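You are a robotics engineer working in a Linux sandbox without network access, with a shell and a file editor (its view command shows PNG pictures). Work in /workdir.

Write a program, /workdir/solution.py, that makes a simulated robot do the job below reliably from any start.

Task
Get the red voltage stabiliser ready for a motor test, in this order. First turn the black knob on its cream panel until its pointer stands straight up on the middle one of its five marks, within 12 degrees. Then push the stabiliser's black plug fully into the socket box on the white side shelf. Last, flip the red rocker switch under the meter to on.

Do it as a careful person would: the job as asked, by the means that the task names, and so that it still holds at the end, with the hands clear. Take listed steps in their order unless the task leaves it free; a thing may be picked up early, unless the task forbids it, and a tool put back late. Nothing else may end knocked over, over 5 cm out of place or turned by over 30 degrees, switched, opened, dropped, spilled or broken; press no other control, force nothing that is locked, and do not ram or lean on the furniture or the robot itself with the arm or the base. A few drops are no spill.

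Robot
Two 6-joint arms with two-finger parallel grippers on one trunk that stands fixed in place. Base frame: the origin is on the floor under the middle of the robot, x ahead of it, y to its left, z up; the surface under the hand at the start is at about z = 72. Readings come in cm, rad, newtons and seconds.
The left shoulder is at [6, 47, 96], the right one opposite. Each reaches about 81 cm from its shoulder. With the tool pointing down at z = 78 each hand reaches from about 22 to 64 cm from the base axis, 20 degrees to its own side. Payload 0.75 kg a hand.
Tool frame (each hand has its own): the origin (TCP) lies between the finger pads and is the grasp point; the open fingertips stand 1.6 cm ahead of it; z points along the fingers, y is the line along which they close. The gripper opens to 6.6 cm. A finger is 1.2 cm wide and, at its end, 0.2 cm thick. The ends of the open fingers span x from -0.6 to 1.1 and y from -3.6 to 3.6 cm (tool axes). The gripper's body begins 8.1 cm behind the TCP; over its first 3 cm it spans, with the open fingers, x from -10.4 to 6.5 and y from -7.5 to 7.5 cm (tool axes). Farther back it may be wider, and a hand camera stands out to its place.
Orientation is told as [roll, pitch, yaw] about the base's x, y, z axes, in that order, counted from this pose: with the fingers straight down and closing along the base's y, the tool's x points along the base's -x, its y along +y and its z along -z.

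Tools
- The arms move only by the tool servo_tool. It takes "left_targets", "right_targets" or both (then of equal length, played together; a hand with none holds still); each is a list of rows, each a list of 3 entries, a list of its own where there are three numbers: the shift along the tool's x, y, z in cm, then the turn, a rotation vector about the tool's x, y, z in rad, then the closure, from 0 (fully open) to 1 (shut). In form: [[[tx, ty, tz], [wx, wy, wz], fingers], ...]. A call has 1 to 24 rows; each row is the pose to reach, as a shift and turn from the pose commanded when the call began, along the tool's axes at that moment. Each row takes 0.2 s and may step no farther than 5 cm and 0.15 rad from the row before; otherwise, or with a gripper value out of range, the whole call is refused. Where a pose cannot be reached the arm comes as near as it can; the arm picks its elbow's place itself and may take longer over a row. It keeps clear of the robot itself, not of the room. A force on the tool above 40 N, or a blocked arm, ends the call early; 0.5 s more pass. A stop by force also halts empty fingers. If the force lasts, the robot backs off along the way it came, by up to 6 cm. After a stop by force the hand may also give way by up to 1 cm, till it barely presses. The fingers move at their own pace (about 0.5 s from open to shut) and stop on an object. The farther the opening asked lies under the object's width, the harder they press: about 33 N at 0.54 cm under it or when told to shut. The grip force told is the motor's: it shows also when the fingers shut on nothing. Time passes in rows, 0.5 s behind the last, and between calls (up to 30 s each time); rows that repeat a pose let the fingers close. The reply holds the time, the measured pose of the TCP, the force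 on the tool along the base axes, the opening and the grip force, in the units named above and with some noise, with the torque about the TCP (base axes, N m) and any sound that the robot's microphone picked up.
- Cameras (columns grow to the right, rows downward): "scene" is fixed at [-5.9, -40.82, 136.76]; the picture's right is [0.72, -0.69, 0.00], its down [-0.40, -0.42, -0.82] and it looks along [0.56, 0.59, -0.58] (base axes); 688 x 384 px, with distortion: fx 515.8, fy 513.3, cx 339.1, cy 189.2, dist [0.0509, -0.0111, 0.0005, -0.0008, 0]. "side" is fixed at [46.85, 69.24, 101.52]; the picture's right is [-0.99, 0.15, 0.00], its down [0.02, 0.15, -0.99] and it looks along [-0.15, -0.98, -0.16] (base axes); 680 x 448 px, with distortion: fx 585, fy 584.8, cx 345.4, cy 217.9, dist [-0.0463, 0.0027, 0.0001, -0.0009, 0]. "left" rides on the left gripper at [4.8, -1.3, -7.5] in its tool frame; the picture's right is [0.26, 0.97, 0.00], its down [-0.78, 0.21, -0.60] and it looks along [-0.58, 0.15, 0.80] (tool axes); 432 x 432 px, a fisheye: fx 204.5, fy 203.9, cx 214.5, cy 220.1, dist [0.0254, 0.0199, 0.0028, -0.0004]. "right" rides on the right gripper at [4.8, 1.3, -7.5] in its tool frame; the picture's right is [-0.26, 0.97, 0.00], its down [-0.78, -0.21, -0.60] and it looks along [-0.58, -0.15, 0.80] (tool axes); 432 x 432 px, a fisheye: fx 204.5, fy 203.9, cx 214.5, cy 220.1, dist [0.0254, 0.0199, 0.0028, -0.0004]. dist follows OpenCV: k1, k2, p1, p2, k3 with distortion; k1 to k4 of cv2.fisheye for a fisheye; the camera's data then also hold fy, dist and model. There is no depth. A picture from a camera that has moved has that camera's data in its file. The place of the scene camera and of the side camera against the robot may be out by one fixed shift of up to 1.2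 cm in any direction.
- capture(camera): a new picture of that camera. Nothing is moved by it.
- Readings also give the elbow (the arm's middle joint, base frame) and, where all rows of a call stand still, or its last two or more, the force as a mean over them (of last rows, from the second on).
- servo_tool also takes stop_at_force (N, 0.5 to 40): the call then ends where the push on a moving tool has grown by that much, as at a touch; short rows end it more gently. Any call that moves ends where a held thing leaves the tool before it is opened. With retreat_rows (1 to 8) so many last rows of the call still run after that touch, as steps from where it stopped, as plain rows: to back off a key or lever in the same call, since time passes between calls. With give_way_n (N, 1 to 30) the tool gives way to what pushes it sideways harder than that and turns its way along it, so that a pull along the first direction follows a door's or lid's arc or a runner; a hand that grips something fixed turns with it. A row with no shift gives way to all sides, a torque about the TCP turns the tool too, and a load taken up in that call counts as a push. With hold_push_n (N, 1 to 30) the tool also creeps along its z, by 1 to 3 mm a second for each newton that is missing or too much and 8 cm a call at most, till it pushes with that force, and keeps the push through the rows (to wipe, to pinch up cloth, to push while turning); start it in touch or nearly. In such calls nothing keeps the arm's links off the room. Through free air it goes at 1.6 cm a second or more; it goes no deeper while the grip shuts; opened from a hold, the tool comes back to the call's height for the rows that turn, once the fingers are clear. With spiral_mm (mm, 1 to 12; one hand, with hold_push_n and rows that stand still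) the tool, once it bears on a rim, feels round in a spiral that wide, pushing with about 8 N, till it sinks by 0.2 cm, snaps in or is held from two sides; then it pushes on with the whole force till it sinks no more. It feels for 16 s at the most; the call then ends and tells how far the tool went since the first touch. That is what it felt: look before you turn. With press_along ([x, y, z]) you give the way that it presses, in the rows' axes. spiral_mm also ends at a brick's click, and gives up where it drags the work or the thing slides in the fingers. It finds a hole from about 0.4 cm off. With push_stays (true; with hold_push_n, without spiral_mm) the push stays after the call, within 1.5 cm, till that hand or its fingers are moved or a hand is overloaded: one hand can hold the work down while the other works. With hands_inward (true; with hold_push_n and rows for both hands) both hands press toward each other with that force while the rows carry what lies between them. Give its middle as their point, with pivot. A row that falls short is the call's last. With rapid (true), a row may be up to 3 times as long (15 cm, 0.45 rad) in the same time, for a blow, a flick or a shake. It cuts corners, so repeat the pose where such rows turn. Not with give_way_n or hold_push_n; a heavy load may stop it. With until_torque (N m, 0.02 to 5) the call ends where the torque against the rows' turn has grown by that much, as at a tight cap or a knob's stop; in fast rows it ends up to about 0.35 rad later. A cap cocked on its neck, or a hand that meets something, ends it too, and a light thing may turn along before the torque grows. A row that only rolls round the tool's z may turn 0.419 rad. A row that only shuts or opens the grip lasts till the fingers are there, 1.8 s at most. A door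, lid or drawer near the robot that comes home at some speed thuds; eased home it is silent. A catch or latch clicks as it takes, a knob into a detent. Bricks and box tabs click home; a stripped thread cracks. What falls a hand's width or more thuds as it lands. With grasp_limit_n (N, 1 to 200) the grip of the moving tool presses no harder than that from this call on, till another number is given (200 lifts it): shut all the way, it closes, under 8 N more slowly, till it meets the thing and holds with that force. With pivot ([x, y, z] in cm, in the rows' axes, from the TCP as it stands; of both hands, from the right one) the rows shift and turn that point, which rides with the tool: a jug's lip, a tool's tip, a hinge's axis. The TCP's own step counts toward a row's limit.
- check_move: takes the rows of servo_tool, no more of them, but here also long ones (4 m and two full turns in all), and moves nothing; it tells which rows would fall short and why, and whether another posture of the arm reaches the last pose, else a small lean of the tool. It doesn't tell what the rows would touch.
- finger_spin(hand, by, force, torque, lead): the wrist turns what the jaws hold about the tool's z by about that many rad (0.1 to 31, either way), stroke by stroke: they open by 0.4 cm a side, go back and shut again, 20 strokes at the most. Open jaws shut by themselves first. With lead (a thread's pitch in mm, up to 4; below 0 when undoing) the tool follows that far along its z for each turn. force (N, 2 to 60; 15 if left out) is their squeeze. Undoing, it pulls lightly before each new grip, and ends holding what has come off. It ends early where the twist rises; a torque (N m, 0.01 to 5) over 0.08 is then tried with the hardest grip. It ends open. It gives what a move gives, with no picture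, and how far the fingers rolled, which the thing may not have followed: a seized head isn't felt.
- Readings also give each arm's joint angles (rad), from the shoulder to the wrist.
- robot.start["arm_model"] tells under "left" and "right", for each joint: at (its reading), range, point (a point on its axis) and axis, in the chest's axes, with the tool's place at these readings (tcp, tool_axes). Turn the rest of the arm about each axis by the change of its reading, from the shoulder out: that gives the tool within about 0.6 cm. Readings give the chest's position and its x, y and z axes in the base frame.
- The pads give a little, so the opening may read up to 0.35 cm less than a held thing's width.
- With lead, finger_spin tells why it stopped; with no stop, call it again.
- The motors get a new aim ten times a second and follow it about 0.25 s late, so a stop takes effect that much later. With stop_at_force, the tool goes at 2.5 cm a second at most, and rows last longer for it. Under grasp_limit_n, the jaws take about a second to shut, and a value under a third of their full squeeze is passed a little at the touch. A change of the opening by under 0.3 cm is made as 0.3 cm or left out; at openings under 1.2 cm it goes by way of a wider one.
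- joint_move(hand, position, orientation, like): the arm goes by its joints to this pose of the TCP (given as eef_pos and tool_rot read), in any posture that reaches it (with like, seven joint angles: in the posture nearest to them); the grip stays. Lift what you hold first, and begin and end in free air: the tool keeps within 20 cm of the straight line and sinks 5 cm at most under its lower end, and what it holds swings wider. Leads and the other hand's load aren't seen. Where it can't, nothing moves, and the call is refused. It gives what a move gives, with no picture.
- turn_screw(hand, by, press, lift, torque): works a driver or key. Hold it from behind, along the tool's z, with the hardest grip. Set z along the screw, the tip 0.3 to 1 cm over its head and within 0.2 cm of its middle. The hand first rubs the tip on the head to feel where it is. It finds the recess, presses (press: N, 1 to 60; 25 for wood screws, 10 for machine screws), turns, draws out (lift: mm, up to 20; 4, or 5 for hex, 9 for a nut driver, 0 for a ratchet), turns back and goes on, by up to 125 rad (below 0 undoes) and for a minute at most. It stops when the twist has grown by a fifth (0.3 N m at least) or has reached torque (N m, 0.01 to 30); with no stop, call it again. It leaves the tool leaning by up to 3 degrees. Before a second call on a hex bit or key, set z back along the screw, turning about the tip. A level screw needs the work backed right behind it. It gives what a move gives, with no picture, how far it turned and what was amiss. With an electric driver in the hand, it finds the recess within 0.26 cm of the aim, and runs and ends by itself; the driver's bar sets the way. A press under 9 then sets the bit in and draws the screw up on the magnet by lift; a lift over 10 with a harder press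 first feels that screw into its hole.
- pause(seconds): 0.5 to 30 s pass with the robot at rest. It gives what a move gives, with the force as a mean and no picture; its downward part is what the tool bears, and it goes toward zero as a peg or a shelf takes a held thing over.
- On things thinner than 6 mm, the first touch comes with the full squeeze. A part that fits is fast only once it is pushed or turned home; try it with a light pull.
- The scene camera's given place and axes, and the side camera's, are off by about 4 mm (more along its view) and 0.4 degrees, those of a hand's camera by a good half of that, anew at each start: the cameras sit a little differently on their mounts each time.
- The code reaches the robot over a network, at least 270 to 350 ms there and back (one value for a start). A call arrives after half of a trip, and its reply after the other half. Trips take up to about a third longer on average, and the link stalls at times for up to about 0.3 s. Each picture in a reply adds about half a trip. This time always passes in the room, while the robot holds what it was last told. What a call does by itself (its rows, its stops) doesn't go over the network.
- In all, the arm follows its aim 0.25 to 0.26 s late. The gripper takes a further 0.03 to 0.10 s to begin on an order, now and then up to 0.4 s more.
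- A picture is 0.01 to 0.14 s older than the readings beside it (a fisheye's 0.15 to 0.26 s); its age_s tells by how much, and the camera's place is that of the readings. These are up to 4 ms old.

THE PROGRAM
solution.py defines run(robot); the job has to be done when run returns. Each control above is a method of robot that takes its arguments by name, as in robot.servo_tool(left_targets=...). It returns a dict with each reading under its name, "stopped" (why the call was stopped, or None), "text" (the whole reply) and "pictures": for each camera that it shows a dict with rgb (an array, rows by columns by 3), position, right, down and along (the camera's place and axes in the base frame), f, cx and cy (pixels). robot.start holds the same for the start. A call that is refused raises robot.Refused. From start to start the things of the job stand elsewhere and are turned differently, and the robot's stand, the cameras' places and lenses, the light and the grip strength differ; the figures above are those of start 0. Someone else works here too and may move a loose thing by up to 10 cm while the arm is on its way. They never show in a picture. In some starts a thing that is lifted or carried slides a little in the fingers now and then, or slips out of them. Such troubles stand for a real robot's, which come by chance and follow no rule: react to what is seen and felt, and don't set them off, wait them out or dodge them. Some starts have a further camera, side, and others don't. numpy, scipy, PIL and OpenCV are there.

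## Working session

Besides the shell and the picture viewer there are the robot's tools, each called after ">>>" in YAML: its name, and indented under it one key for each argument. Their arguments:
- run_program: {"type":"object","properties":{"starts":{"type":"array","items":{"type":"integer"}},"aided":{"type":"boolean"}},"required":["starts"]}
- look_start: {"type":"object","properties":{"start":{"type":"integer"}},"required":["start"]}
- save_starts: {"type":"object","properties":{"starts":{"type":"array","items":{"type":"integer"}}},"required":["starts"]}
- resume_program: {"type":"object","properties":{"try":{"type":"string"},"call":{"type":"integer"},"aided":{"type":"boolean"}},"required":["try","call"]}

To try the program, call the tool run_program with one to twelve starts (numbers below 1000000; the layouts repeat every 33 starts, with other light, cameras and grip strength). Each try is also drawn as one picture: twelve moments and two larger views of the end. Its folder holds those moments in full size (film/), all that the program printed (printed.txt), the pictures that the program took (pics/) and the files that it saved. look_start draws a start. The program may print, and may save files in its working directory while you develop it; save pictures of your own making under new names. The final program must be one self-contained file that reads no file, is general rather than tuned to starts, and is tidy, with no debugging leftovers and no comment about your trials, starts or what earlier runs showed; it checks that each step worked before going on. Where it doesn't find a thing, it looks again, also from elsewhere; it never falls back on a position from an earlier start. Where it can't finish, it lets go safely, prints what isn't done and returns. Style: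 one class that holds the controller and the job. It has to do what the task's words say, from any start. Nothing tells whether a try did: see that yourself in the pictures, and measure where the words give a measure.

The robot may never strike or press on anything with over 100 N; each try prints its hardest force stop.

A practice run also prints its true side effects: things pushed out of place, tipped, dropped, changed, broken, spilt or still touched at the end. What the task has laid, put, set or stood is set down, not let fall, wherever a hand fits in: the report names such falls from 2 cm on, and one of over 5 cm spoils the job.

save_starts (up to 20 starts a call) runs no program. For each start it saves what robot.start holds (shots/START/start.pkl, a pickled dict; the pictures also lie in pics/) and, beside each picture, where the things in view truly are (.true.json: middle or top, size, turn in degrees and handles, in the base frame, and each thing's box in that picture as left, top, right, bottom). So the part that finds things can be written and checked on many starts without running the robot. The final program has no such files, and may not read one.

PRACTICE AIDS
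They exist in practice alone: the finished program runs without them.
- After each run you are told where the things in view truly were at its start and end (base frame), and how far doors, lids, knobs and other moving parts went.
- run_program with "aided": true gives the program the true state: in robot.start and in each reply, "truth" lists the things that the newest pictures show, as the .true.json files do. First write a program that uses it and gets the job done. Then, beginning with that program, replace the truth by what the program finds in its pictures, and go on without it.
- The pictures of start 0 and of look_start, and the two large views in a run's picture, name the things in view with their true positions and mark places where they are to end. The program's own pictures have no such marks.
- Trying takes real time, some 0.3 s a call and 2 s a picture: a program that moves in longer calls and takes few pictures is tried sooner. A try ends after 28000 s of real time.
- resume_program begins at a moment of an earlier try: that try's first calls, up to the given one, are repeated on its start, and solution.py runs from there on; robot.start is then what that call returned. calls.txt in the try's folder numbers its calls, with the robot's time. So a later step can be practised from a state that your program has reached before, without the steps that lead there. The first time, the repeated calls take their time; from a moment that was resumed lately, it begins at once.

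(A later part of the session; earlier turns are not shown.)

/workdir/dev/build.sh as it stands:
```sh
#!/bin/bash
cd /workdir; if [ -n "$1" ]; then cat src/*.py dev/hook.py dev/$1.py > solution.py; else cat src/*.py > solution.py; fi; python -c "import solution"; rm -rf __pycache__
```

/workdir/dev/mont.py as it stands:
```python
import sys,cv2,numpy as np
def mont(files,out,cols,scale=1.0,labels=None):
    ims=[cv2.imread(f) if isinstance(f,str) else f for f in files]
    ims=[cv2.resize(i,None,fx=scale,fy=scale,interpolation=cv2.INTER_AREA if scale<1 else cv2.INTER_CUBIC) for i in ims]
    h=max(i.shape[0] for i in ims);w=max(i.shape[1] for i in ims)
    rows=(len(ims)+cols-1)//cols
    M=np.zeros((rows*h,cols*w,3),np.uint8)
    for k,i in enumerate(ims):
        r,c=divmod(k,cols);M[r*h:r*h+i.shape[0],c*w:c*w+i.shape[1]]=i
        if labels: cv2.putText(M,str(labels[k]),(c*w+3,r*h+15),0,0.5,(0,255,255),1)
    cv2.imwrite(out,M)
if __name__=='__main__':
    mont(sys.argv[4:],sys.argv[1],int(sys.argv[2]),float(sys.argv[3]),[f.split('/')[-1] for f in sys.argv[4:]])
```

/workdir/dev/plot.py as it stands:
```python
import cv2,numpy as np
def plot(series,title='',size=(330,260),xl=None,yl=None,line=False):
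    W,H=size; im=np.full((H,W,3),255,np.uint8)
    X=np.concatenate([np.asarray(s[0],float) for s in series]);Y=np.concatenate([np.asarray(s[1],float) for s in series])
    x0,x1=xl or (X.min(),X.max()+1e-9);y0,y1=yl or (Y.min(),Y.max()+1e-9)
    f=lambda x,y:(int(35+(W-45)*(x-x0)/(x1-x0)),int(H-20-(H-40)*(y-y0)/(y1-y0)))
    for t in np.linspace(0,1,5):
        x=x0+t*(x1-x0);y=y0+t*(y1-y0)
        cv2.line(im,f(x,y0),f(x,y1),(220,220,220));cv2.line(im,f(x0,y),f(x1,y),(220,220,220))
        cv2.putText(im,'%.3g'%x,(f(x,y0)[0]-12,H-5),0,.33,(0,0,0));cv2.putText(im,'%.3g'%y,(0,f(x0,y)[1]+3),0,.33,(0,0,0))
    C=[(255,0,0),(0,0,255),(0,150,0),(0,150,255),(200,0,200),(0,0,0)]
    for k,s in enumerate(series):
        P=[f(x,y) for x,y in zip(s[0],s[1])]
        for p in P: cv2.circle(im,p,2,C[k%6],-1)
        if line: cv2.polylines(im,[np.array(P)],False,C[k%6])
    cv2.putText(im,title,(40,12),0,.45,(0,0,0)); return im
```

```bash
cd /workdir; cat src/40_control.py src/50_look.py
```

```text
def aimed(target, heading, pitch, distance):
    """A tool pose that points at a target from this far, with the camera on its lower side."""
    level = np.array([np.cos(heading), np.sin(heading), 0])
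    z = level * np.cos(pitch) - UP * np.sin(pitch)
    return facing(target - distance * z, z, -level - UP)


def backed(T, distance):
    return T @ pose((0, 0, -distance))


def lifted(T, height):
    return pose(UP * height) @ T


def bearing(v):
    return np.arctan2(v[1], v[0])


class Job:
    """Controls the two arms and does the job with them.

    Joint angles and tool poses in here are the true ones: the readings plus the joint offsets
    that the hand cameras have shown. A step that can't be finished raises RuntimeError.
    """

    def __init__(self, robot):
        self.robot, self.now = robot, robot.start
        self.left, self.right = self.arms = [describe_arm(robot.start, hand) for hand in HANDS]
        self.panel = self.socket = self.grip = self.plug_place = None
        self.sightings, self.false_sockets, self.heard = [], [], []
        self.knob_set = self.latched = self.powered = False
        self.restands = 0

    # ------------------------------------------------------------------------ moving

    def joints(self, arm, reading=None):
        reading = tool_reading(self.now, arm.hand) if reading is None else reading
        return polished(arm, np.delete(self.now[arm.hand + "_joint angles"], 2) * arm.sign, reading) + arm.offset

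    def tool(self, arm):
        return forward(arm, self.joints(arm))

    def opening(self, arm):
        return self.now[arm.hand + "_opening"]

    def held(self, arm):
        """The pose of the plug in this hand."""
        return self.tool(arm) @ inv(self.grip)

    def send(self, arm, poses, **options):
        """Command these poses, one a row; tells whether all of them were played."""
        steps, self.heard = [], []
        for A, B in zip([arm.aim] + poses, poses):
            steps += line(A, B, 4.8, 0.145)
        for first in range(0, len(steps), 24):
            part = steps[first:first + 24]
            rows = [twist(arm.aim, T).reshape(2, 3).tolist() + [arm.closure] for T in part]
            self.now = self.robot.servo_tool(**{arm.hand + "_targets": rows}, **options)
            arm.aim = tool_reading(self.now, arm.hand) if self.now["stopped"] else part[-1]
            self.listen()
            if arm.holding and self.opening(arm) < arm.holding - 0.5:
                arm.holding, self.plug_place = 0, self.held(arm)[:3, 3]
                raise RuntimeError("the plug has slipped out of the fingers")
            if self.now["stopped"]:
                return False
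        return True

    def listen(self):
        """The plug snaps as it goes home and pops if it comes out again."""
        for text in self.now["text"].splitlines():
            if text.startswith("heard"):
                self.heard += re.findall(r"\w+", text)[1:]
        for sound in self.heard:
            self.latched = {"snap": True, "pop": False}.get(sound, self.latched)

    def drive(self, arm, path, free=True, **options):
        """Play a path of joint angles, with each joint led by the lag that its friction causes.

        In free air, what is left of the way at the end corrects the lags.
        """
        turned, way, commands = self.joints(arm), np.zeros(6), []
        for q, tool in zip(path, chain(arm, path)[0]):
            way = np.where(np.abs(q - turned) > 0.0015, np.sign(q - turned), way)
            turned = np.where((q - turned) * way > 0, q, turned)
            reach, lag = np.linalg.norm((tool[:3, 3] - arm.shoulder)[:2]), arm.lag.copy()
            lag[0, 1] *= reach / 57
            commands.append(q - arm.offset + lag.mean(0) + way * (lag[1] - lag[0]) / 2)
        played = self.send(arm, list(chain(arm, commands + commands[-1:] * 2)[0]), **options)
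        if played and free and reach > 35 and not self.heard:
            short = (path[-1] - self.joints(arm)) * (0.6, 0.8, 0.6, 0.15, 0.25, 0.15)
            arm.lag = np.clip(arm.lag + short * [way < 0, way > 0], LAG - 0.02, LAG + 0.02)
        return played

    def glide(self, arm, *goals, **options):
        """Move the tool along straight lines."""
        poses = [T for A, B in zip((self.tool(arm),) + goals, goals) for T in line(A, B)]
        path = follow(arm, self.joints(arm), poses)
        if path is None:
            raise RuntimeError(f"the {arm.hand} arm can't follow a straight line")
        return self.drive(arm, path, **options)

    def settle(self, arm, goal, within=0.2, point=(0, 0, 0), tries=5):
        """Go straight to a pose and correct with the big joints until a point of the tool is there."""
        self.glide(arm, goal)
        for _ in range(tries):
            q = self.joints(arm)
            places = chain(arm, np.vstack([q, q + 1e-4 * np.eye(6)[:3]]))[0] @ np.r_[point, 1]
            miss = apply(goal, point) - places[0, :3]
            if np.linalg.norm(miss) < within or self.heard:
                return
            q[:3] += np.linalg.solve((places[1:, :3] - places[0, :3]).T / 1e-4, miss)
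            self.drive(arm, [q])

    def set_fingers(self, arm, opening):
        closure = 1 - opening / WIDE
        if closure != arm.closure:
            arm.closure = closure
            self.send(arm, [arm.aim] * 4)

    def let_go(self, arm, opening=WIDE):
        """Stop pushing, open the fingers and draw them back."""
        self.drive(arm, [self.joints(arm)], free=False)
        arm.holding = 0
        self.set_fingers(arm, opening)
        self.withdraw(arm)

    def withdraw(self, arm):
        """Draw the fingers back, or else up, and open them wide."""
        tool = self.tool(arm)
        for goal in (backed(tool, 4), lifted(backed(tool, 2.5), 2), backed(tool, 2), lifted(tool, 2)):
            path = follow(arm, self.joints(arm), line(tool, goal))
            if path is not None and self.drive(arm, path):
                break
        self.set_fingers(arm, WIDE)

    def clearance(self, arm, path, reaching=False, floor=LOOSE_HEIGHT):
        """The free room round the arm at each posture.

        With `reaching`, the fingers and what they hold don't count. Up to `floor` over the bench
        there may be loose things.
        """
        centres, radii = balls(arm, path, arm.holding or WIDE * (1 - arm.closure))
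        boxes = [(np.eye(4), (-20, -58, 78), (17.6, 58, 84))]
        if self.panel is not None:
            boxes += [(self.panel, *CASE), (self.panel, KNOB - (1.9, 1.9, 0), KNOB + (1.9, 1.9, 2.4))]
        if self.socket is not None:
            boxes += [(self.socket, (-4.7, -4.7, -9), (4.7, 4.7, 0)), (self.socket, *PIPE)]
        room = np.min([box_distance(centres, *box) for box in boxes], 0)
        other = self.right if arm is self.left else self.left
        others, other_radii = balls(other, self.joints(other), WIDE)
        apart = np.linalg.norm(centres[:, :, None] - others[0], axis=-1) - other_radii - 2
        room = np.min([room, apart.min(-1), centres[..., 2] - BENCH - floor], 0) - radii
        return room[:, 13 * reaching:].min(1)

    def route(self, arm, goal, want):
        """A path of joint angles to `goal` that keeps `want` clear, or nearly what its ends have."""
        start = self.joints(arm)
        ends, rooms = chain(arm, [start, goal])[0], self.clearance(arm, [start, goal])

        def through(*stops):
            stops = [q for q in stops if q is not None]
            path = np.vstack([joint_line(arm, a, b) for a, b in zip(stops, stops[1:])])
            away = np.linalg.norm(chain(arm, path)[0][:, None, :3, 3] - ends[:, :3, 3], axis=-1)
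            need = np.minimum((rooms - 0.3 + 0.15 * away).min(1), want)
            return path if (self.clearance(arm, path) >= need).all() else None

        def raised_from(q, back, up):
            path = follow(arm, q, line(forward(arm, q), lifted(backed(forward(arm, q), back), up), 2), 0.03)
            return None if path is None or back + up == 0 else path[-1]

        lifts = [(0, 0), (5, 0), (3, 5), (0, 10), (6, 12)]
        for first, last in sorted(itertools.product(lifts, lifts), key=np.sum):
            path = through(start, raised_from(start, *first), raised_from(goal, *last), goal)
            if path is not None:
                return path
        random = np.random.default_rng(0)
        for spread in np.linspace(0.1, 0.6, 150):
            via = (start + goal) / 2 + spread * random.normal(size=6)
            if slack(arm, via) > 0.05:
                path = through(start, raised_from(start, 4, 2), via, raised_from(goal, 4, 2), goal)
                if path is not None:
                    return path
        return None

    def margin(self, arm):
        """The room to keep: more while the arm's offsets aren't known."""
        return 2.5 if arm.calibrated else 4.5

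    def travel(self, arm, goal):
        """Go to a posture through free air; tells whether there was a way."""
        for _ in range(3):
            path = self.route(arm, goal, self.margin(arm))
            if path is None:
                return False
            if not self.drive(arm, path):
                raise RuntimeError(f"the {arm.hand} arm met something on its way")
            if np.abs(self.joints(arm) - goal).max() < 0.3:
                return True
        return False

    def visit(self, arm, poses, room=None):
        """Go to the first of these tool poses that is in reach and has room."""
        room = self.margin(arm) - 1 if room is None else room
        for T in poses:
            options = [q for q in postures(arm, T) if abs(q[3]) < 2.2]
            for q in sorted(options, key=lambda q: np.abs(q - self.joints(arm)).sum()):
                if self.clearance(arm, q)[0] >= room and self.travel(arm, q):
                    return True
        return False

    def park(self, arm):
        """Draw the arm back, out of the other one's way."""
        inward = -np.sign(arm.shoulder[1])
        spots = [(arm.shoulder + (reach * np.cos(turn), inward * reach * np.sin(turn), 8), inward * turn)
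                 for turn in (0.4, 0.7, 1.0) for reach in (23, 19)]
        poses = [aimed(place, heading, 75 * DEG, 0) for place, heading in spots]
        if min(gap(self.tool(arm), T)[0] for T in poses) > 3 and not self.visit(arm, poses, 5):
            raise RuntimeError(f"the {arm.hand} arm has no way back")

    def plan(self, arm, poses, floor=LOOSE_HEIGHT):
        """The best way to lead the tool through these poses: its merit and its first posture."""
        best = -np.inf, None
        steps = [T for A, B in zip(poses, poses[1:]) for T in line(A, B, 2, 0.15)]
        for q in postures(arm, poses[0]):
            path = follow(arm, q, steps, 0.05)
            if path is None:
                continue
            path = np.vstack([q, path])
            room = self.clearance(arm, path, True, floor).min()
            if room > 0.4:
                straight_wrist = max(0.3 - np.abs(path[:, 4]).min(), 0)
                stretched = max(0.2 - min(slack(arm, p) for p in path), 0)
                merit = min(room, 2) - 8 * straight_wrist - 8 * stretched - 0.4 * np.abs(path[:, 3]).max()
                best = max(best, (merit, q), key=lambda option: option[0])
        return best

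    # ------------------------------------------------------------------------ looking

    def hand_view(self, arm, pic):
        q = self.joints(arm, camera_place(pic) @ inv(arm.told_mount))
        view = make_view(pic, forward(arm, q) @ arm.mount)
        view.arm, view.read = arm, q - arm.offset
        hide_fingers(view, forward(arm, q), self.opening(arm))
        return view

    def look(self, arm):
        return self.hand_view(arm, self.robot.capture(camera=arm.hand)["pictures"][arm.hand])

    def room_views(self):
        """What the fixed cameras show now."""
        pics = [self.robot.capture(camera=name)["pictures"][name]
                for name in self.robot.start["pictures"] if name not in HANDS]
        return [make_view(pic, camera_place(pic)) for pic in pics]

    def view_from(self, arm, target, heading, turns, pitches, distances):
        """Point the hand at a target from the first of these sides that is in reach."""
        return self.visit(arm, [aimed(target, heading + turn * DEG, pitch * DEG, distance)
                                for distance in distances for turn in turns for pitch in pitches])

    def fit(self, view, shape, guess, spread, radius):
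        """Find a shape near a guess: gives its pose and how well it fits."""
        T, fit, shown = locate(view, shape, guess, spread, radius)
        return T, fit * min(shown + 0.5, 1)

    def fit_mount(self, arm):
        """Find out from the open fingers in its picture where the camera sits on the hand."""
        view = make_view(self.robot.start["pictures"][arm.hand], arm.told_mount)
        shifts = itertools.product(np.linspace(-0.6, 0.6, 5), np.linspace(-0.6, 0.6, 5), (-0.4, 0, 0.4))
        fits = [refine(view, finger_shape, T, [0.25] * 3 + [0.005] * 3, np.eye(4))
                for _, T, _ in search(view, finger_shape, [pose(shift) for shift in shifts], 1, 3, 1)]
        T, fit, _ = max(fits, key=lambda found: found[1])
        arm.mount = inv(T) @ arm.told_mount if fit > 0.55 else arm.told_mount

    def calibrate(self):
        """Fit both arms' joint offsets, and the level panel and socket, to all sightings."""
        def placed(T, change):
            return pose(T[:3, 3] + change[:3], pose(turn=UP * change[3])[:3, :3] @ T[:3, :3])

        def misses(x):
            things = {"panel": placed(self.panel, x[12:16]), "socket": placed(self.socket, x[16:])}
            rows = [x[:12] / 0.03, x[12:] / np.tile((5, 5, 5, 0.3), 2),
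                    [(things["panel"][2, 3] - BENCH) / 0.3, (things["socket"][2, 3] - SOCKET_TOP) / 0.4]]
            for arm, read, name, seen in self.sightings:
                T = forward(arm, read + (x[:6] if arm is self.left else x[6:12])) @ arm.mount @ seen
                middle = pose((0, 8 * (name == "panel"), 0))
                spread = np.repeat([0.06 + 0.006 * np.linalg.norm(seen[:3, 3]), 0.012], 3)
                miss = twist(things[name] @ middle, T @ middle) / spread
                rows.append(miss / (1 + (miss / 3) ** 2) ** 0.25)
            return np.concatenate(rows)

        x = least_squares(misses, np.r_[self.left.offset, self.right.offset, np.zeros(8)]).x
        self.left.offset, self.right.offset = x[:6], x[6:12]
        self.panel, self.socket = placed(self.panel, x[12:16]), placed(self.socket, x[16:])

    def note(self, view, name, T):
        """Take a sighting into the calibration; gives the thing's pose as this view now has it."""
        seen = inv(view.place) @ T
        self.sightings.append((view.arm, view.read, name, seen))
        self.calibrate()
        view.arm.calibrated = True
        view.place = forward(view.arm, view.read + view.arm.offset) @ view.arm.mount
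        return view.place @ seen

    def sighted(self, name):
        return sum(sighting[2] == name for sighting in self.sightings)

    def forget(self, name):
        self.sightings = [sighting for sighting in self.sightings if sighting[2] != name]

    def see_panel(self, arm):
        """Look at the panel from where the hand is: gives the view and the panel's pose, or None."""
        view = self.look(arm)
        if not self.sighted("panel"):
            spread, radius = (4, 2, 4, 0.08, 0.25, 0.08), 90
        elif not arm.calibrated:
            spread, radius = (2, 2, 2, 0.08, 0.08, 0.08), 60
        else:
            spread, radius = (0.8, 0.8, 0.8, 0.04, 0.04, 0.04), 30
        T, fit = self.fit(view, panel_shape, self.panel, spread, radius)
        return view, self.note(view, "panel", T) if fit > 0.58 else None

    def study_panel(self, arm):
        """Look at the panel from afar and then from nearer, from other sides if it isn't found."""
        for distance, pitches in ((17, (50, 40, 60)), (9, (40, 50, 30))):
            for turns in ((0, 15, -15, 30, -30), (25, 45, 60), (-25, -45, -60)):
                target, heading = apply(self.panel, (0, 8, 0)), bearing(-self.panel[:3, 2])
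                if (self.view_from(arm, target, heading, turns, pitches, (distance, distance + 4))
                        and self.see_panel(arm)[1] is not None):
                    break
            else:
                self.forget("panel")
                raise RuntimeError("the stabiliser's panel wasn't found")

    def read_panel(self, arm, reader, spot):
        """What `reader` makes of a spot on the panel, from where the hand is or else from other sides."""
        for side in (None, (0, 35), (15, 45), (-15, 45), (0, 55)):
            target, heading = apply(self.panel, spot), bearing(-self.panel[:3, 2])
            if side is None or self.view_from(arm, target, heading + side[0] * DEG,
                                              (0, 10, -10, 20, -20, 35, -35), side[1:], (6, 9)):
                view, panel = self.see_panel(arm)
                reading = None if panel is None else reader(view, panel)
                if reading is not None:
                    return reading
        raise RuntimeError("the panel can't be read")

    def find_socket(self, views):
        """The likeliest socket in these pictures: level, its x axis pointing away from the stabiliser."""
        def near(point):
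            return np.linalg.norm(point - self.panel[:3, 3]) < 55 and 18 < point[0] < 80

        stances = [pose(UP * SOCKET_TOP, UP * turn * DEG) for turn in range(0, 180, 10)]
        found = agreed([scan(view, socket_shape, stances, near, [1.5] * 3 + [0.05] * 3) for view in views], 0.35)
        if not found:
            raise RuntimeError("no socket is in sight")
        T = min(found, key=lambda T: sum(gap(T, U)[0] < 4 for U in self.false_sockets))
        return facing(T[:3, 3], UP, T[:3, 0] * np.sign(T[:3, 0] @ (T[:3, 3] - self.panel[:3, 3])))

    def see_socket(self, arm, view=None):
        view = view or self.look(arm)
        spread, radius = [([2] * 3 + [0.08, 0.08, 0.15], 60), ([0.6] * 3 + [0.03] * 3, 25),
                          ([0.25] * 3 + [0.01] * 3, 10)][min(self.sighted("socket"), 2)]
        T, fit = self.fit(view, socket_shape, self.socket, spread, radius)
        return self.note(view, "socket", T) if fit > 0.5 else None

    def study_socket(self, arm):
        """Look at the socket from afar and then from nearer, from other sides if it isn't found."""
        for distance in (16, 7):
            for turns in ((0, 15, -15), (25, 40), (-25, -40)):
                target = self.socket[:3, 3]
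                if (self.view_from(arm, target, bearing(target - arm.shoulder), turns, (55, 48, 65),
                                   (distance, distance + 3, distance + 6))
                        and self.see_socket(arm) is not None):
                    break
            else:
                self.forget("socket")
                self.false_sockets.append(self.socket)
                raise RuntimeError("the socket wasn't found")

    def survey(self):
        """Find the stabiliser and the socket roughly, unless a hand has seen them from close by."""
        if self.sighted("panel") and self.sighted("socket"):
            return
        if self.panel is None:
            views = [self.hand_view(self.arms[HANDS.index(name)], pic) if name in HANDS
                     else make_view(pic, camera_place(pic)) for name, pic in self.robot.start["pictures"].items()]
        else:
            views = self.room_views() + [self.look(arm) for arm in self.arms] + self.side_views()
        if not self.sighted("panel"):
            self.panel = find_case(views)
        if not self.sighted("socket"):
            self.socket = self.find_socket(views)

    def side_views(self):
        """Pictures that each hand takes from high up, ahead and to its own side."""
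        views = []
        for arm in self.arms:
            for turn in (50, 20):
                heading = -np.sign(arm.shoulder[1]) * turn * DEG
                place = arm.shoulder + (36 * np.cos(heading), 36 * np.sin(heading), 3)
                if self.view_from(arm, place, heading, (0,), (75, 65), (0, 4)):
                    views.append(self.look(arm))
            self.park(arm)
        return views
```

```bash
cd /workdir; cat src/60_knob.py src/65_find.py src/70_plug.py src/80_switch.py src/90_run.py
```

```text
    # ------------------------------------------------------------------------ the knob

    def knob_plan(self, arm, panel, turn):
        """The best way to turn the knob clockwise: merit, first posture, pitch and middle roll."""
        options = []
        for pitch, middle in itertools.product((35, 28, 42), range(-30, 31, 10)):
            grips = [knob_grip(panel, pitch * DEG, middle * DEG + part * turn) for part in (0.5, 0.25, 0, -0.25, -0.5)]
            merit, q = self.plan(arm, [backed(grips[0], 4)] + grips + [backed(grips[-1], 4)])
            options.append((merit - 0.01 * abs(middle) - 0.03 * abs(pitch - 35), q, pitch * DEG, middle * DEG))
        return max(options, key=lambda option: option[0])

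    def turn_knob(self, arm, turn):
        _, q, pitch, middle = self.knob_plan(arm, self.panel, turn)
        if q is None or not self.travel(arm, q):
            raise RuntimeError("the knob is out of reach")
        panel = self.see_panel(arm)[1]
        panel = self.panel if panel is None else panel
        grips = [knob_grip(panel, pitch, middle + part * turn) for part in np.linspace(0.5, -0.5, 9)]
        self.glide(arm, backed(grips[0], 1.5))
        self.settle(arm, grips[0])
        self.set_fingers(arm, SHUT)
        if 2.5 < self.opening(arm) < 4.2:
            self.glide(arm, *grips[1:], free=False)
        self.set_fingers(arm, WIDE)
        self.withdraw(arm)

    def set_knob(self):
        """Turn the knob stroke by stroke until its pointer is seen to stand straight up."""
        arm = max(self.arms, key=lambda arm: self.knob_plan(arm, self.panel, 40 * DEG)[0])
        self.study_panel(arm)
        for stroke in range(8):
            angle = self.read_panel(arm, pointer_angle, KNOB)
            if abs(angle) < (5 if stroke < 5 else 8) * DEG:
                self.knob_set = True
                return
            self.turn_knob(arm, -angle / np.ceil(abs(angle) / (48 * DEG)))
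        raise RuntimeError("the knob doesn't come to its middle mark")

    # ------------------------------------------------------------------------ finding the plug

    def plug_candidates(self, views, middle, radius, fallen=False):
        """What looks like the plug: standing on the bench or, if it may have fallen, beside it too."""
        def within(point, low, high):
            return (np.linalg.norm(point - middle) < radius and point[0] > 16
                    and low < apply(inv(self.socket), point)[0] < high)

        def search_level(view, height, low, high, leans, play):
            stances = [pose(UP * height, UP * turn * DEG) @ pose(turn=np.multiply(lean, DEG))
                       for turn in range(0, 360, 15) for lean in leans]
            found = scan(view, plug_shape, stances, lambda point: within(point, low - 3, high + 3),
                         [1.5] * 3 + [play] * 3)
            return [(fit, T) for fit, T in found if within(T[:3, 3], low, high)]

        upright = [(0, 0, 0)]
        levels = [(BENCH + PIN_END, -100, BENCH_EDGE + 1, upright, 0.05)]
        if fallen:
            leaning = upright + [(25, 0, 0), (-25, 0, 0), (0, 25, 0), (0, -25, 0)]
            levels += [(SHELF + PIN_END - 0.4, BENCH_EDGE, 9, leaning, 0.15), (SOCKET_TOP + 1.5, -6, 6, leaning, 0.15)]
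        found = agreed([[item for level in levels for item in search_level(view, *level)] for view in views], 0.45)
        solids = [(self.panel, *CASE)] + [(self.socket, *box) for box in FURNITURE]
        return [T for T in found if min(box_distance(T[:3, 3], *solid) for solid in solids) > 0]

    def see_plug(self, view, guess, play=1):
        spread = play * np.array([0.6, 0.6, 0.35, 0.1, 0.06, 0.15])
        return self.fit(view, plug_shape, guess, spread, int(20 * play))

    def confirm_plug(self, arm, first, guess):
        """Look at a supposed plug from a second side; gives its pose if both pictures show it."""
        target = guess[:3, 3]
        heading = bearing(target - first.place[:3, 3])
        if not self.view_from(arm, target, heading, (35, -35, 25, -25, 50, -50, 10, -10), (55, 65, 45), (7, 10, 14)):
            return None
        second, options = self.look(arm), []
        for turn in (0, np.pi):
            T, fit = self.see_plug(first, guess @ pose(turn=UP * turn))
            U, other = self.see_plug(second, T)
            far, askew = gap(T, U)
            options.append((fit + other - 0.1 * far - 0.5 * askew, min(fit, other), U))
        score, fit, plug = max(options, key=lambda option: option[0])
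        return plug if score > 1.05 and fit > 0.5 else None

    def find_plug(self, arm):
        """Look where the fixed cameras show the plug, where it last was, and then all round."""
        fallen = self.plug_place is not None
        places = [T[:3, 3] for T in self.plug_candidates(self.room_views(), self.panel[:3, 3], 50)[:2]]
        if fallen:
            places.insert(1, np.r_[self.plug_place[:2], BENCH])
        places += [apply(self.socket, (x, y, -1)) for x, y in ((-6, 9), (-6, -3), (-18, 11), (-18, 0), (-30, 11))]
        for tried, target in enumerate(places):
            if self.view_from(arm, target, bearing(target - arm.shoulder),
                              (0, 20, -20, 40, -40), (60, 50, 70), (10, 13, 18)):
                view = self.look(arm)
                for guess in self.plug_candidates([view], target, 16, fallen or tried > 1)[:2]:
                    plug = self.confirm_plug(arm, view, guess) if self.see_plug(view, guess)[1] > 0.55 else None
                    if plug is not None:
                        self.plug_place = plug[:3, 3]
                        return plug
        raise RuntimeError("the plug wasn't found")

    # ------------------------------------------------------------------------ taking the plug

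    def socket_plan(self, grip):
        """The best way to put the plug in with this grip: merit, first posture, turn in the socket."""
        options = []
        for turn in (0, np.pi):
            seat = self.socket @ pose(UP * SEATED, UP * turn) @ grip
            options.append(self.plan(self.left, [lifted(seat, 4), seat, backed(seat, 3)], 1) + (turn,))
        return max(options, key=lambda option: option[0])

    def socket_grips(self):
        """The grips with which the plug can be put in, each with its merit."""
        grips = [plug_grip(side, tilt * DEG) for side in (1, -1) for tilt in (35, 31, 39, 43)]
        return [(merit, grip) for grip in grips for merit in self.socket_plan(grip)[:1] if merit > -1]

    def take_plan(self, arm, plug, grip, opening):
        """The way to take the plug with this grip, or with one a little higher if that has no room.

        Gives the merit, the first posture and the grip.
        """
        solids = [(self.panel, *CASE)] + [(self.socket, *box) for box in FURNITURE]
        for higher in (0, 0.3, 0.55) if opening > 4 else (0,):
            tool = plug @ lifted(grip, higher)
            fingers = np.vstack([apply(backed(tool, back), finger_edges(opening)) for back in (0, 1, 2)])
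            if min(box_distance(fingers, *solid).min() for solid in solids) > 0.15:
                poses = [backed(tool, 5), tool, lifted(tool, max(CARRY_HEIGHT - plug[2, 3], 1.5))]
                merit, q = self.plan(arm, poses, np.clip(plug[2, 3] - BENCH, 0, 3))
                return merit - higher, q, lifted(grip, higher)
        return -np.inf, None, grip

    def pick_plan(self, plug, grips):
        """The best of these grips for taking the plug: merit, first posture, grip."""
        options = [(-np.inf, None, None)]
        for worth, grip in grips:
            merit, q, grip = self.take_plan(self.left, plug, grip, WIDE)
            options.append((min(merit, worth) + 0.2 * (merit + worth), q, grip))
        return max(options, key=lambda option: option[0])

    def take_plug(self, arm, plug, q, grip, opening=WIDE):
        """Go to the plug, looking at it on the way, shut the fingers on it and lift it."""
        if not self.travel(arm, q):
            raise RuntimeError("there is no way to the plug")
        for back in (2.3, 0):
            plug, fit = self.see_plug(self.look(arm), plug)
            if fit < 0.48:
                raise RuntimeError("the plug isn't where it was")
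            if not back:
                self.set_fingers(arm, opening)
            self.settle(arm, backed(plug @ grip, back), 0.25)
        self.set_fingers(arm, SHUT)
        if abs(self.opening(arm) - (3.3 if opening > 4 else 0.9)) > 0.5:
            self.let_go(arm, opening)
            raise RuntimeError("the fingers missed the plug")
        arm.holding, self.grip = self.opening(arm), inv(plug) @ self.tool(arm)
        self.lift_plug(arm)

    def lift_plug(self, arm):
        rise = CARRY_HEIGHT - self.held(arm)[2, 3]
        if rise > 0.5:
            self.glide(arm, lifted(self.tool(arm), rise), free=False)

    def carry(self, arm, q):
        """Take what the hand holds to a posture, straight if the arm can do that."""
        path = follow(arm, self.joints(arm), line(self.tool(arm), forward(arm, q), 1.5, 0.08), 0.03)
        if path is None or np.abs(path[-1] - q).max() > 0.1 or self.clearance(arm, path, floor=0).min() < 0.5:
            return self.travel(arm, q)
        return self.drive(arm, path)

    def stands(self, plug, grips):
        """Poses on the bench from which these grips can take the plug, however its cord turns it.

        Gives the best ones, each with its worth.
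        """
        heading, stands = bearing(plug[:3, 0]), []
        for x, z in itertools.product((-9, -5, -1), (9, 14, 19, 23)):
            place = apply(self.panel, (x, PIN_END, z))
            good = [self.pick_plan(pose(place, UP * (heading + turn * DEG)), grips)[0] > 0.5
                    for turn in range(-90, 90, 20)]
            worth = np.average(good, weights=np.hanning(11)[1:-1] + 0.3) * 10 - 0.1 * gap(plug, pose(place))[0]
            stands += [(worth - 0.02 * abs(turn), pose(place, UP * (heading + turn * DEG))) for turn in (0, 25, -25)]
        return sorted(stands, key=lambda stand: -stand[0])[:24]

    def stand_plan(self, arm, grip, stands):
        """The best way to set the plug down on one of these stands: merit, first posture, stand."""
        options = []
        for worth, stand in stands:
            merit, q = self.plan(arm, [lifted(stand @ grip, 2.5), stand @ grip, backed(stand @ grip, 4)], 2)
            options.append((min(merit, 1) + worth, q, stand))
        return max(options, key=lambda option: option[0])

    def stand_plug(self, arm, stands):
        """Set the plug down on the bench."""
        self.lift_plug(arm)
        _, q, stand = self.stand_plan(arm, self.grip, stands)
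        if q is None or not self.carry(arm, q):
            raise RuntimeError("there is no place to set the plug down")
        self.glide(arm, stand @ self.grip, free=False)
        self.plug_place = stand[:3, 3]
        self.let_go(arm)

    def restand_plan(self, plug, stands):
        """The best way to take the plug for setting it down again: arm, first posture, grip, opening."""
        holds = [(0.02 * tilt + 0.1 * opening, plug_grip(side, tilt * DEG), opening)
                 for side in (1, -1) for tilt in (35, 25, 12) for opening in (WIDE, 4.8)]
        holds += [(-2 - 0.02 * abs(roll), sleeve_grip(side, tilt * DEG, roll * DEG), 2.4)
                  for side, tilt in ((1, 40), (1, 25), (1, 10), (-1, 10), (-1, 25)) for roll in (0, 15, -15, 30, -30)]
        options = [(-np.inf,)]
        for arm, (worth, grip, opening) in itertools.product(self.arms, holds):
            merit, q, grip = self.take_plan(arm, plug, grip, opening)
            if q is not None:
                options.append((min(merit, 1) + worth + self.stand_plan(arm, grip, stands)[0], arm, q, grip, opening))
        best = max(options, key=lambda option: option[0])
        if np.isinf(best[0]):
            raise RuntimeError("the plug is out of reach")
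        return best[1:]

    def restand_plug(self, plug, grips):
        """Move a plug that can't be taken for the socket as it stands."""
        self.restands += 1
        self.park(self.left)
        stands = self.stands(plug, grips)
        arm, q, grip, opening = self.restand_plan(plug, stands)
        if not arm.calibrated:
            self.study_panel(arm)
        self.take_plug(arm, plug, q, grip, opening)
        self.stand_plug(arm, stands)

    # ------------------------------------------------------------------------ plugging in

    def see_held(self, arm, view):
        """Measure how the plug sits in the fingers, where it may have slid."""
        tool, held = view.place @ inv(arm.mount), inv(self.grip)
        guess = tool @ facing(held[:3, 3] * (1, 0, 1), held[:3, 2] * (1, 0, 1), held[:3, 0] * (0, 1, 0))
        plug, fit = self.fit(view, plug_shape, guess, (0.15, 0.3, 0.3, 0.12, 0.03, 0.03), 15)
        if fit < 0.68:
            wider = self.fit(view, plug_shape, guess, (0.15, 0.8, 0.8, 0.4, 0.03, 0.03), 30)
            plug, fit = max((plug, fit + 0.04), wider, key=lambda found: found[1])
        if fit < 0.45:
            raise RuntimeError("the plug can't be made out in the fingers")
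        self.grip = inv(plug) @ tool
        hide_plug(view, plug)

    def align_plug(self, arm, turn):
        """Hold the pins straight over the holes; gives the socket's pose as the hand sees it."""
        socket = self.socket @ pose(turn=UP * turn)
        for height in (PIN_END + 1.5, PIN_END + 0.8, PIN_END + 0.8, PIN_END + 0.8):
            self.settle(arm, lifted(socket, height) @ self.grip, 0.2, inv(self.grip)[:3, 3])
            view = self.look(arm)
            self.see_held(arm, view)
            seen = self.see_socket(arm, view)
            socket = pose((self.socket if seen is None else seen)[:3, 3], self.socket[:3, :3]) @ pose(turn=UP * turn)
            far, askew = gap(self.held(arm), lifted(socket, PIN_END + 0.8))
            if far < 0.4 and askew < 3 * DEG:
                break
        return socket

    def push_plug(self, arm, socket):
        """Lower the plug and push until it snaps in, or until it sinks past its seat."""
        for height, within in ((PIN_END, 0.2), (SEATED + 0.5, 0.1)):
            self.settle(arm, lifted(socket, height) @ self.grip, within, inv(self.grip)[:3, 3])
        for depth in (0.35, 0.7, 1.05, 1.4):
            height = (inv(socket) @ self.held(arm))[2, 3]
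            if self.latched or (depth > 1 and height < SEATED - 0.45):
                return
            self.glide(arm, lifted(socket, SEATED - depth) @ self.grip, free=False)

    def insert_plug(self, arm):
        """Carry the plug over and push it home; after a miss, lift it and aim again."""
        self.see_held(arm, self.look(arm))
        _, q, turn = self.socket_plan(self.grip)
        if q is None or not self.carry(arm, q):
            raise RuntimeError("there is no way to the socket with this grip")
        for x, y in ((0, 0), (0, 0), (0, 0.2), (0, -0.2), (0.2, 0), (-0.2, 0)):
            self.push_plug(arm, self.align_plug(arm, turn) @ pose((x, y, 0)))
            if self.latched:
                return
            self.glide(arm, lifted(self.tool(arm), 2.5), free=False)
        raise RuntimeError("the plug doesn't go home")

    def plug_in(self):
        """Put the plug in with the hand on the socket's side, or first stand it where that hand can."""
        arm = self.left
        if not arm.calibrated or not self.sighted("panel"):
            self.study_panel(arm)
        if self.sighted("socket") < 2:
            self.study_socket(arm)
        grips = self.socket_grips()
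        plug = self.find_plug(arm)
        merit, q, grip = self.pick_plan(plug, grips)
        if merit < 0.3 - 0.7 * self.restands:
            self.restand_plug(plug, grips)
        else:
            self.take_plug(arm, plug, q, grip)
            self.insert_plug(arm)
            self.let_go(arm)

    # ------------------------------------------------------------------------ the switch

    def rocker_plan(self, arm):
        """The best way to press the rocker: merit, first posture, the tool's pitch and heading."""
        options = []
        for pitch, turn in itertools.product((34, 28, 39), (0, 12, -12, 24, -24)):
            touch = rocker_touch(self.panel, pitch * DEG, turn * DEG, 0.3)
            merit, q = self.plan(arm, [backed(touch, 5), touch], 2)
            options.append((merit - 0.02 * abs(turn), q, pitch * DEG, turn * DEG))
        return max(options, key=lambda option: option[0])

    def press_rocker(self, arm):
        """Press the rocker's upper half with the shut fingertips, a little deeper until it clicks."""
        _, q, pitch, turn = self.rocker_plan(arm)
        if q is None or not self.travel(arm, q):
            raise RuntimeError("the switch is out of reach")
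        panel = self.see_panel(arm)[1]
        panel = self.panel if panel is None else panel
        self.set_fingers(arm, SHUT)
        self.glide(arm, rocker_touch(panel, pitch, turn, 2.5))
        for height in (0.35, 0.05, -0.25):
            self.settle(arm, rocker_touch(panel, pitch, turn, 1.6), 0.15, FINGERTIP)
            if not self.glide(arm, rocker_touch(panel, pitch, turn, height), free=False) or self.heard:
                break
        self.glide(arm, rocker_touch(panel, pitch, turn, 1.6))
        self.withdraw(arm)

    def switch_on(self):
        """Make sure that the knob is still set, then press the rocker until the lamp is lit."""
        arm = max(self.arms, key=lambda arm: self.rocker_plan(arm)[0])
        self.study_panel(arm)
        if abs(self.read_panel(arm, pointer_angle, KNOB)) > 10 * DEG:
            self.knob_set = False
            raise RuntimeError("the knob has left its mark")
        for _ in range(3):
            self.press_rocker(arm)
            if self.read_panel(arm, lamp_lit, LAMP):
                self.powered = True
                return
        raise RuntimeError("the lamp stays dark")

    # ------------------------------------------------------------------------ the job

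    def steps_left(self):
        steps = [(self.knob_set, self.set_knob, "the knob isn't set"),
                 (self.latched, self.plug_in, "the plug isn't in"),
                 (self.powered, self.switch_on, "the switch isn't on")]
        return [(step, text) for done, step, text in steps if not done]

    def clear_hands(self):
        """Set down what a hand holds, and take both arms out of the way."""
        for arm in self.arms:
            if arm.holding and not self.latched:
                self.stand_plug(arm, self.stands(self.held(arm), self.socket_grips()))
            if arm.closure:
                self.let_go(arm)
        for arm in self.arms:
            self.park(arm)

    def do(self):
        """Do the first step that is still open, and start it afresh if something goes wrong."""
        for arm in self.arms:
            self.fit_mount(arm)
        lost = True
        for _ in range(16):
            try:
                if lost and self.panel is not None:
                    self.clear_hands()
                if lost:
                    self.survey()
                lost = False
                self.clear_hands()
                if not self.steps_left():
                    break
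                self.steps_left()[0][0]()
            except (RuntimeError, self.robot.Refused) as trouble:
                print("Trouble:", trouble)
                lost = True
        for _, text in self.steps_left():
            print("Not done:", text)


def run(robot):
    Job(robot).do()
```

```bash
cd /workdir; dev/build.sh w; cat dev/lib.py dev/tr.py
```

```text
import sys,os,pickle,json,glob; sys.path.insert(0,'/workdir/dev')
exec(compile(''.join(open(_f).read() for _f in sorted(glob.glob('/workdir/src/*.py'))),'SRC','exec'))
exec(open('/workdir/dev/hook.py').read()); exec(open('/workdir/dev/cam.py').read())
from mont import mont
from plot import plot
camT=camera_place; toolT=tool_reading
def loadstart(s):
    st=pickle.load(open(f'/workdir/shots/{s}/start.pkl','rb')); st['truth']=[t for f in glob.glob(f'/workdir/shots/{s}/pics/*.true.json') for t in json.load(open(f))['things']]
    return st
def truth(s): return true_frames({t['name']:t for t in loadstart(s%33)['truth']})
def loadlog(run): return pickle.load(open((glob.glob(f'/workdir/runs/{run}/log.pkl') or glob.glob(f'/workdir/runs/{run}*/log.pkl'))[0],'rb'))
def overlay(view,shape,T,half=None,size=432,gain=1.4,others=(),label=None):
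    o,px,n=drawn(view,shape,T)
    c=(px.min(0)+px.max(0))/2; half=half or max(20,(px.max(0)-px.min(0)).max()*.6); k=size/(2*half)
    M=np.array([[k,0,size/2-k*c[0]],[0,k,size/2-k*c[1]]])
    rgb=view.rgb[...,::-1]*gain; rgb=rgb.copy(); rgb[...,0]+=40*(1-view.free)
    im=np.clip(cv2.warpAffine(rgb,M,(size,size),flags=cv2.INTER_CUBIC),0,255).astype(np.uint8)
    for sh,TT,col in list(others)+[(shape,T,None)]:
        o,px,n=drawn(view,sh,TT)
        for p,kind in zip(px,o[:,6]):
            q=M@np.r_[p,1]; cv2.circle(im,(int(q[0]*16),int(q[1]*16)),18,col or [(0,255,0),(0,255,255),(255,0,255)][int(kind)],-1,cv2.LINE_AA,4)
    if label: cv2.putText(im,label,(3,13),0,.45,(255,255,0))
    return im
def startviews(st,cams=('scene','side','left','right')):
    V={}
    for k in cams:
        v=make_view(st['pictures'][k],camT(st['pictures'][k]))
        if k in HANDS: hide_fingers(v,toolT(st,k),6.6)
        V[k]=v
    return V
def logview(L,i):
    l=L[i]; pic=L[l['pic']]['rep']['pictures'][l['hand']]; v=make_view(pic,l['place']); v.free=np.unpackbits(l['free']).reshape(v.free.shape).astype(np.float32); return v
def showfits(run,ids=None,size=300,cols=5,gain=1.4,out='dev/m.png',half=None):
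    L=loadlog(run); ids=ids or [i for i,l in enumerate(L) if 'fit' in l]
    mont([overlay(logview(L,i),globals()[L[i]['fit']],L[i]['T'],size=size,gain=gain,half=half,label='%d q%.2f'%(i,L[i]['q'])) for i in ids],out,cols)
def setq(j,a,q):
    T=forward(a,q); j.now[a.hand+'_joint angles']=np.insert(q*a.sign,2,0); j.now[a.hand+'_eef_pos']=T[:3,3]; j.now[a.hand+'_tool_rot']=Rotation.from_matrix(T[:3,:3]@TOOL_DOWN).as_euler('xyz')
def mock(s):
    st=loadstart(s); j=Job(SimpleNamespace(start=st)); j.now=dict(st); j.panel,j.socket,j.plug=truth(s)
    for a in j.arms:
        a.mount=a.told_mount; inward=-np.sign(a.shoulder[1]); setq(j,a,postures(a,aimed(a.shoulder+(23*np.cos(.4),inward*23*np.sin(.4),8),inward*.4,75*DEG,0))[0])
    return j
exec(open('dev/lib.py').read())
L=loadlog(sys.argv[1]); C=[l for l in L if 'call' in l]; a0=int(sys.argv[2]); a1=int(sys.argv[3]) if len(sys.argv)>3 else 999
for k,l in enumerate(C):
    if not a0<=k<=a1: continue
    r=l['rep']; p=[t for t in r.get('truth') or [] if t['name']=='stabiliser plug']; ps=' plug %s y%.0f t%.0f'%(p[0]['centre'],p[0]['yaw'],p[0]['tilt']) if p else ''
    if l['call']=='capture': print(k,'  cap',l['kw']['camera'],ps); continue
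    h='left' if 'left_targets' in l['kw'] or l['kw'].get('hand')=='left' else 'right'; T=tool_reading(r,h)
    print(k,h[0],len(l['kw'].get(h+'_targets',[])),'t%.0f'%r['clock'],T[:3,3].round(1),'az%.0f tilt%.0f'%(bearing(T[:3,2])/DEG,np.arccos(-T[2,2])/DEG),'op',r[h+'_opening'],'F',r[h+'_contact_force'],{a:b for a,b in l['kw'].items() if 'targets' not in a and a!='press_along'} or '',[x for x in r['text'].split('\n') if 'heard' in x] or '',(r['stopped'] or '')[:70])
```

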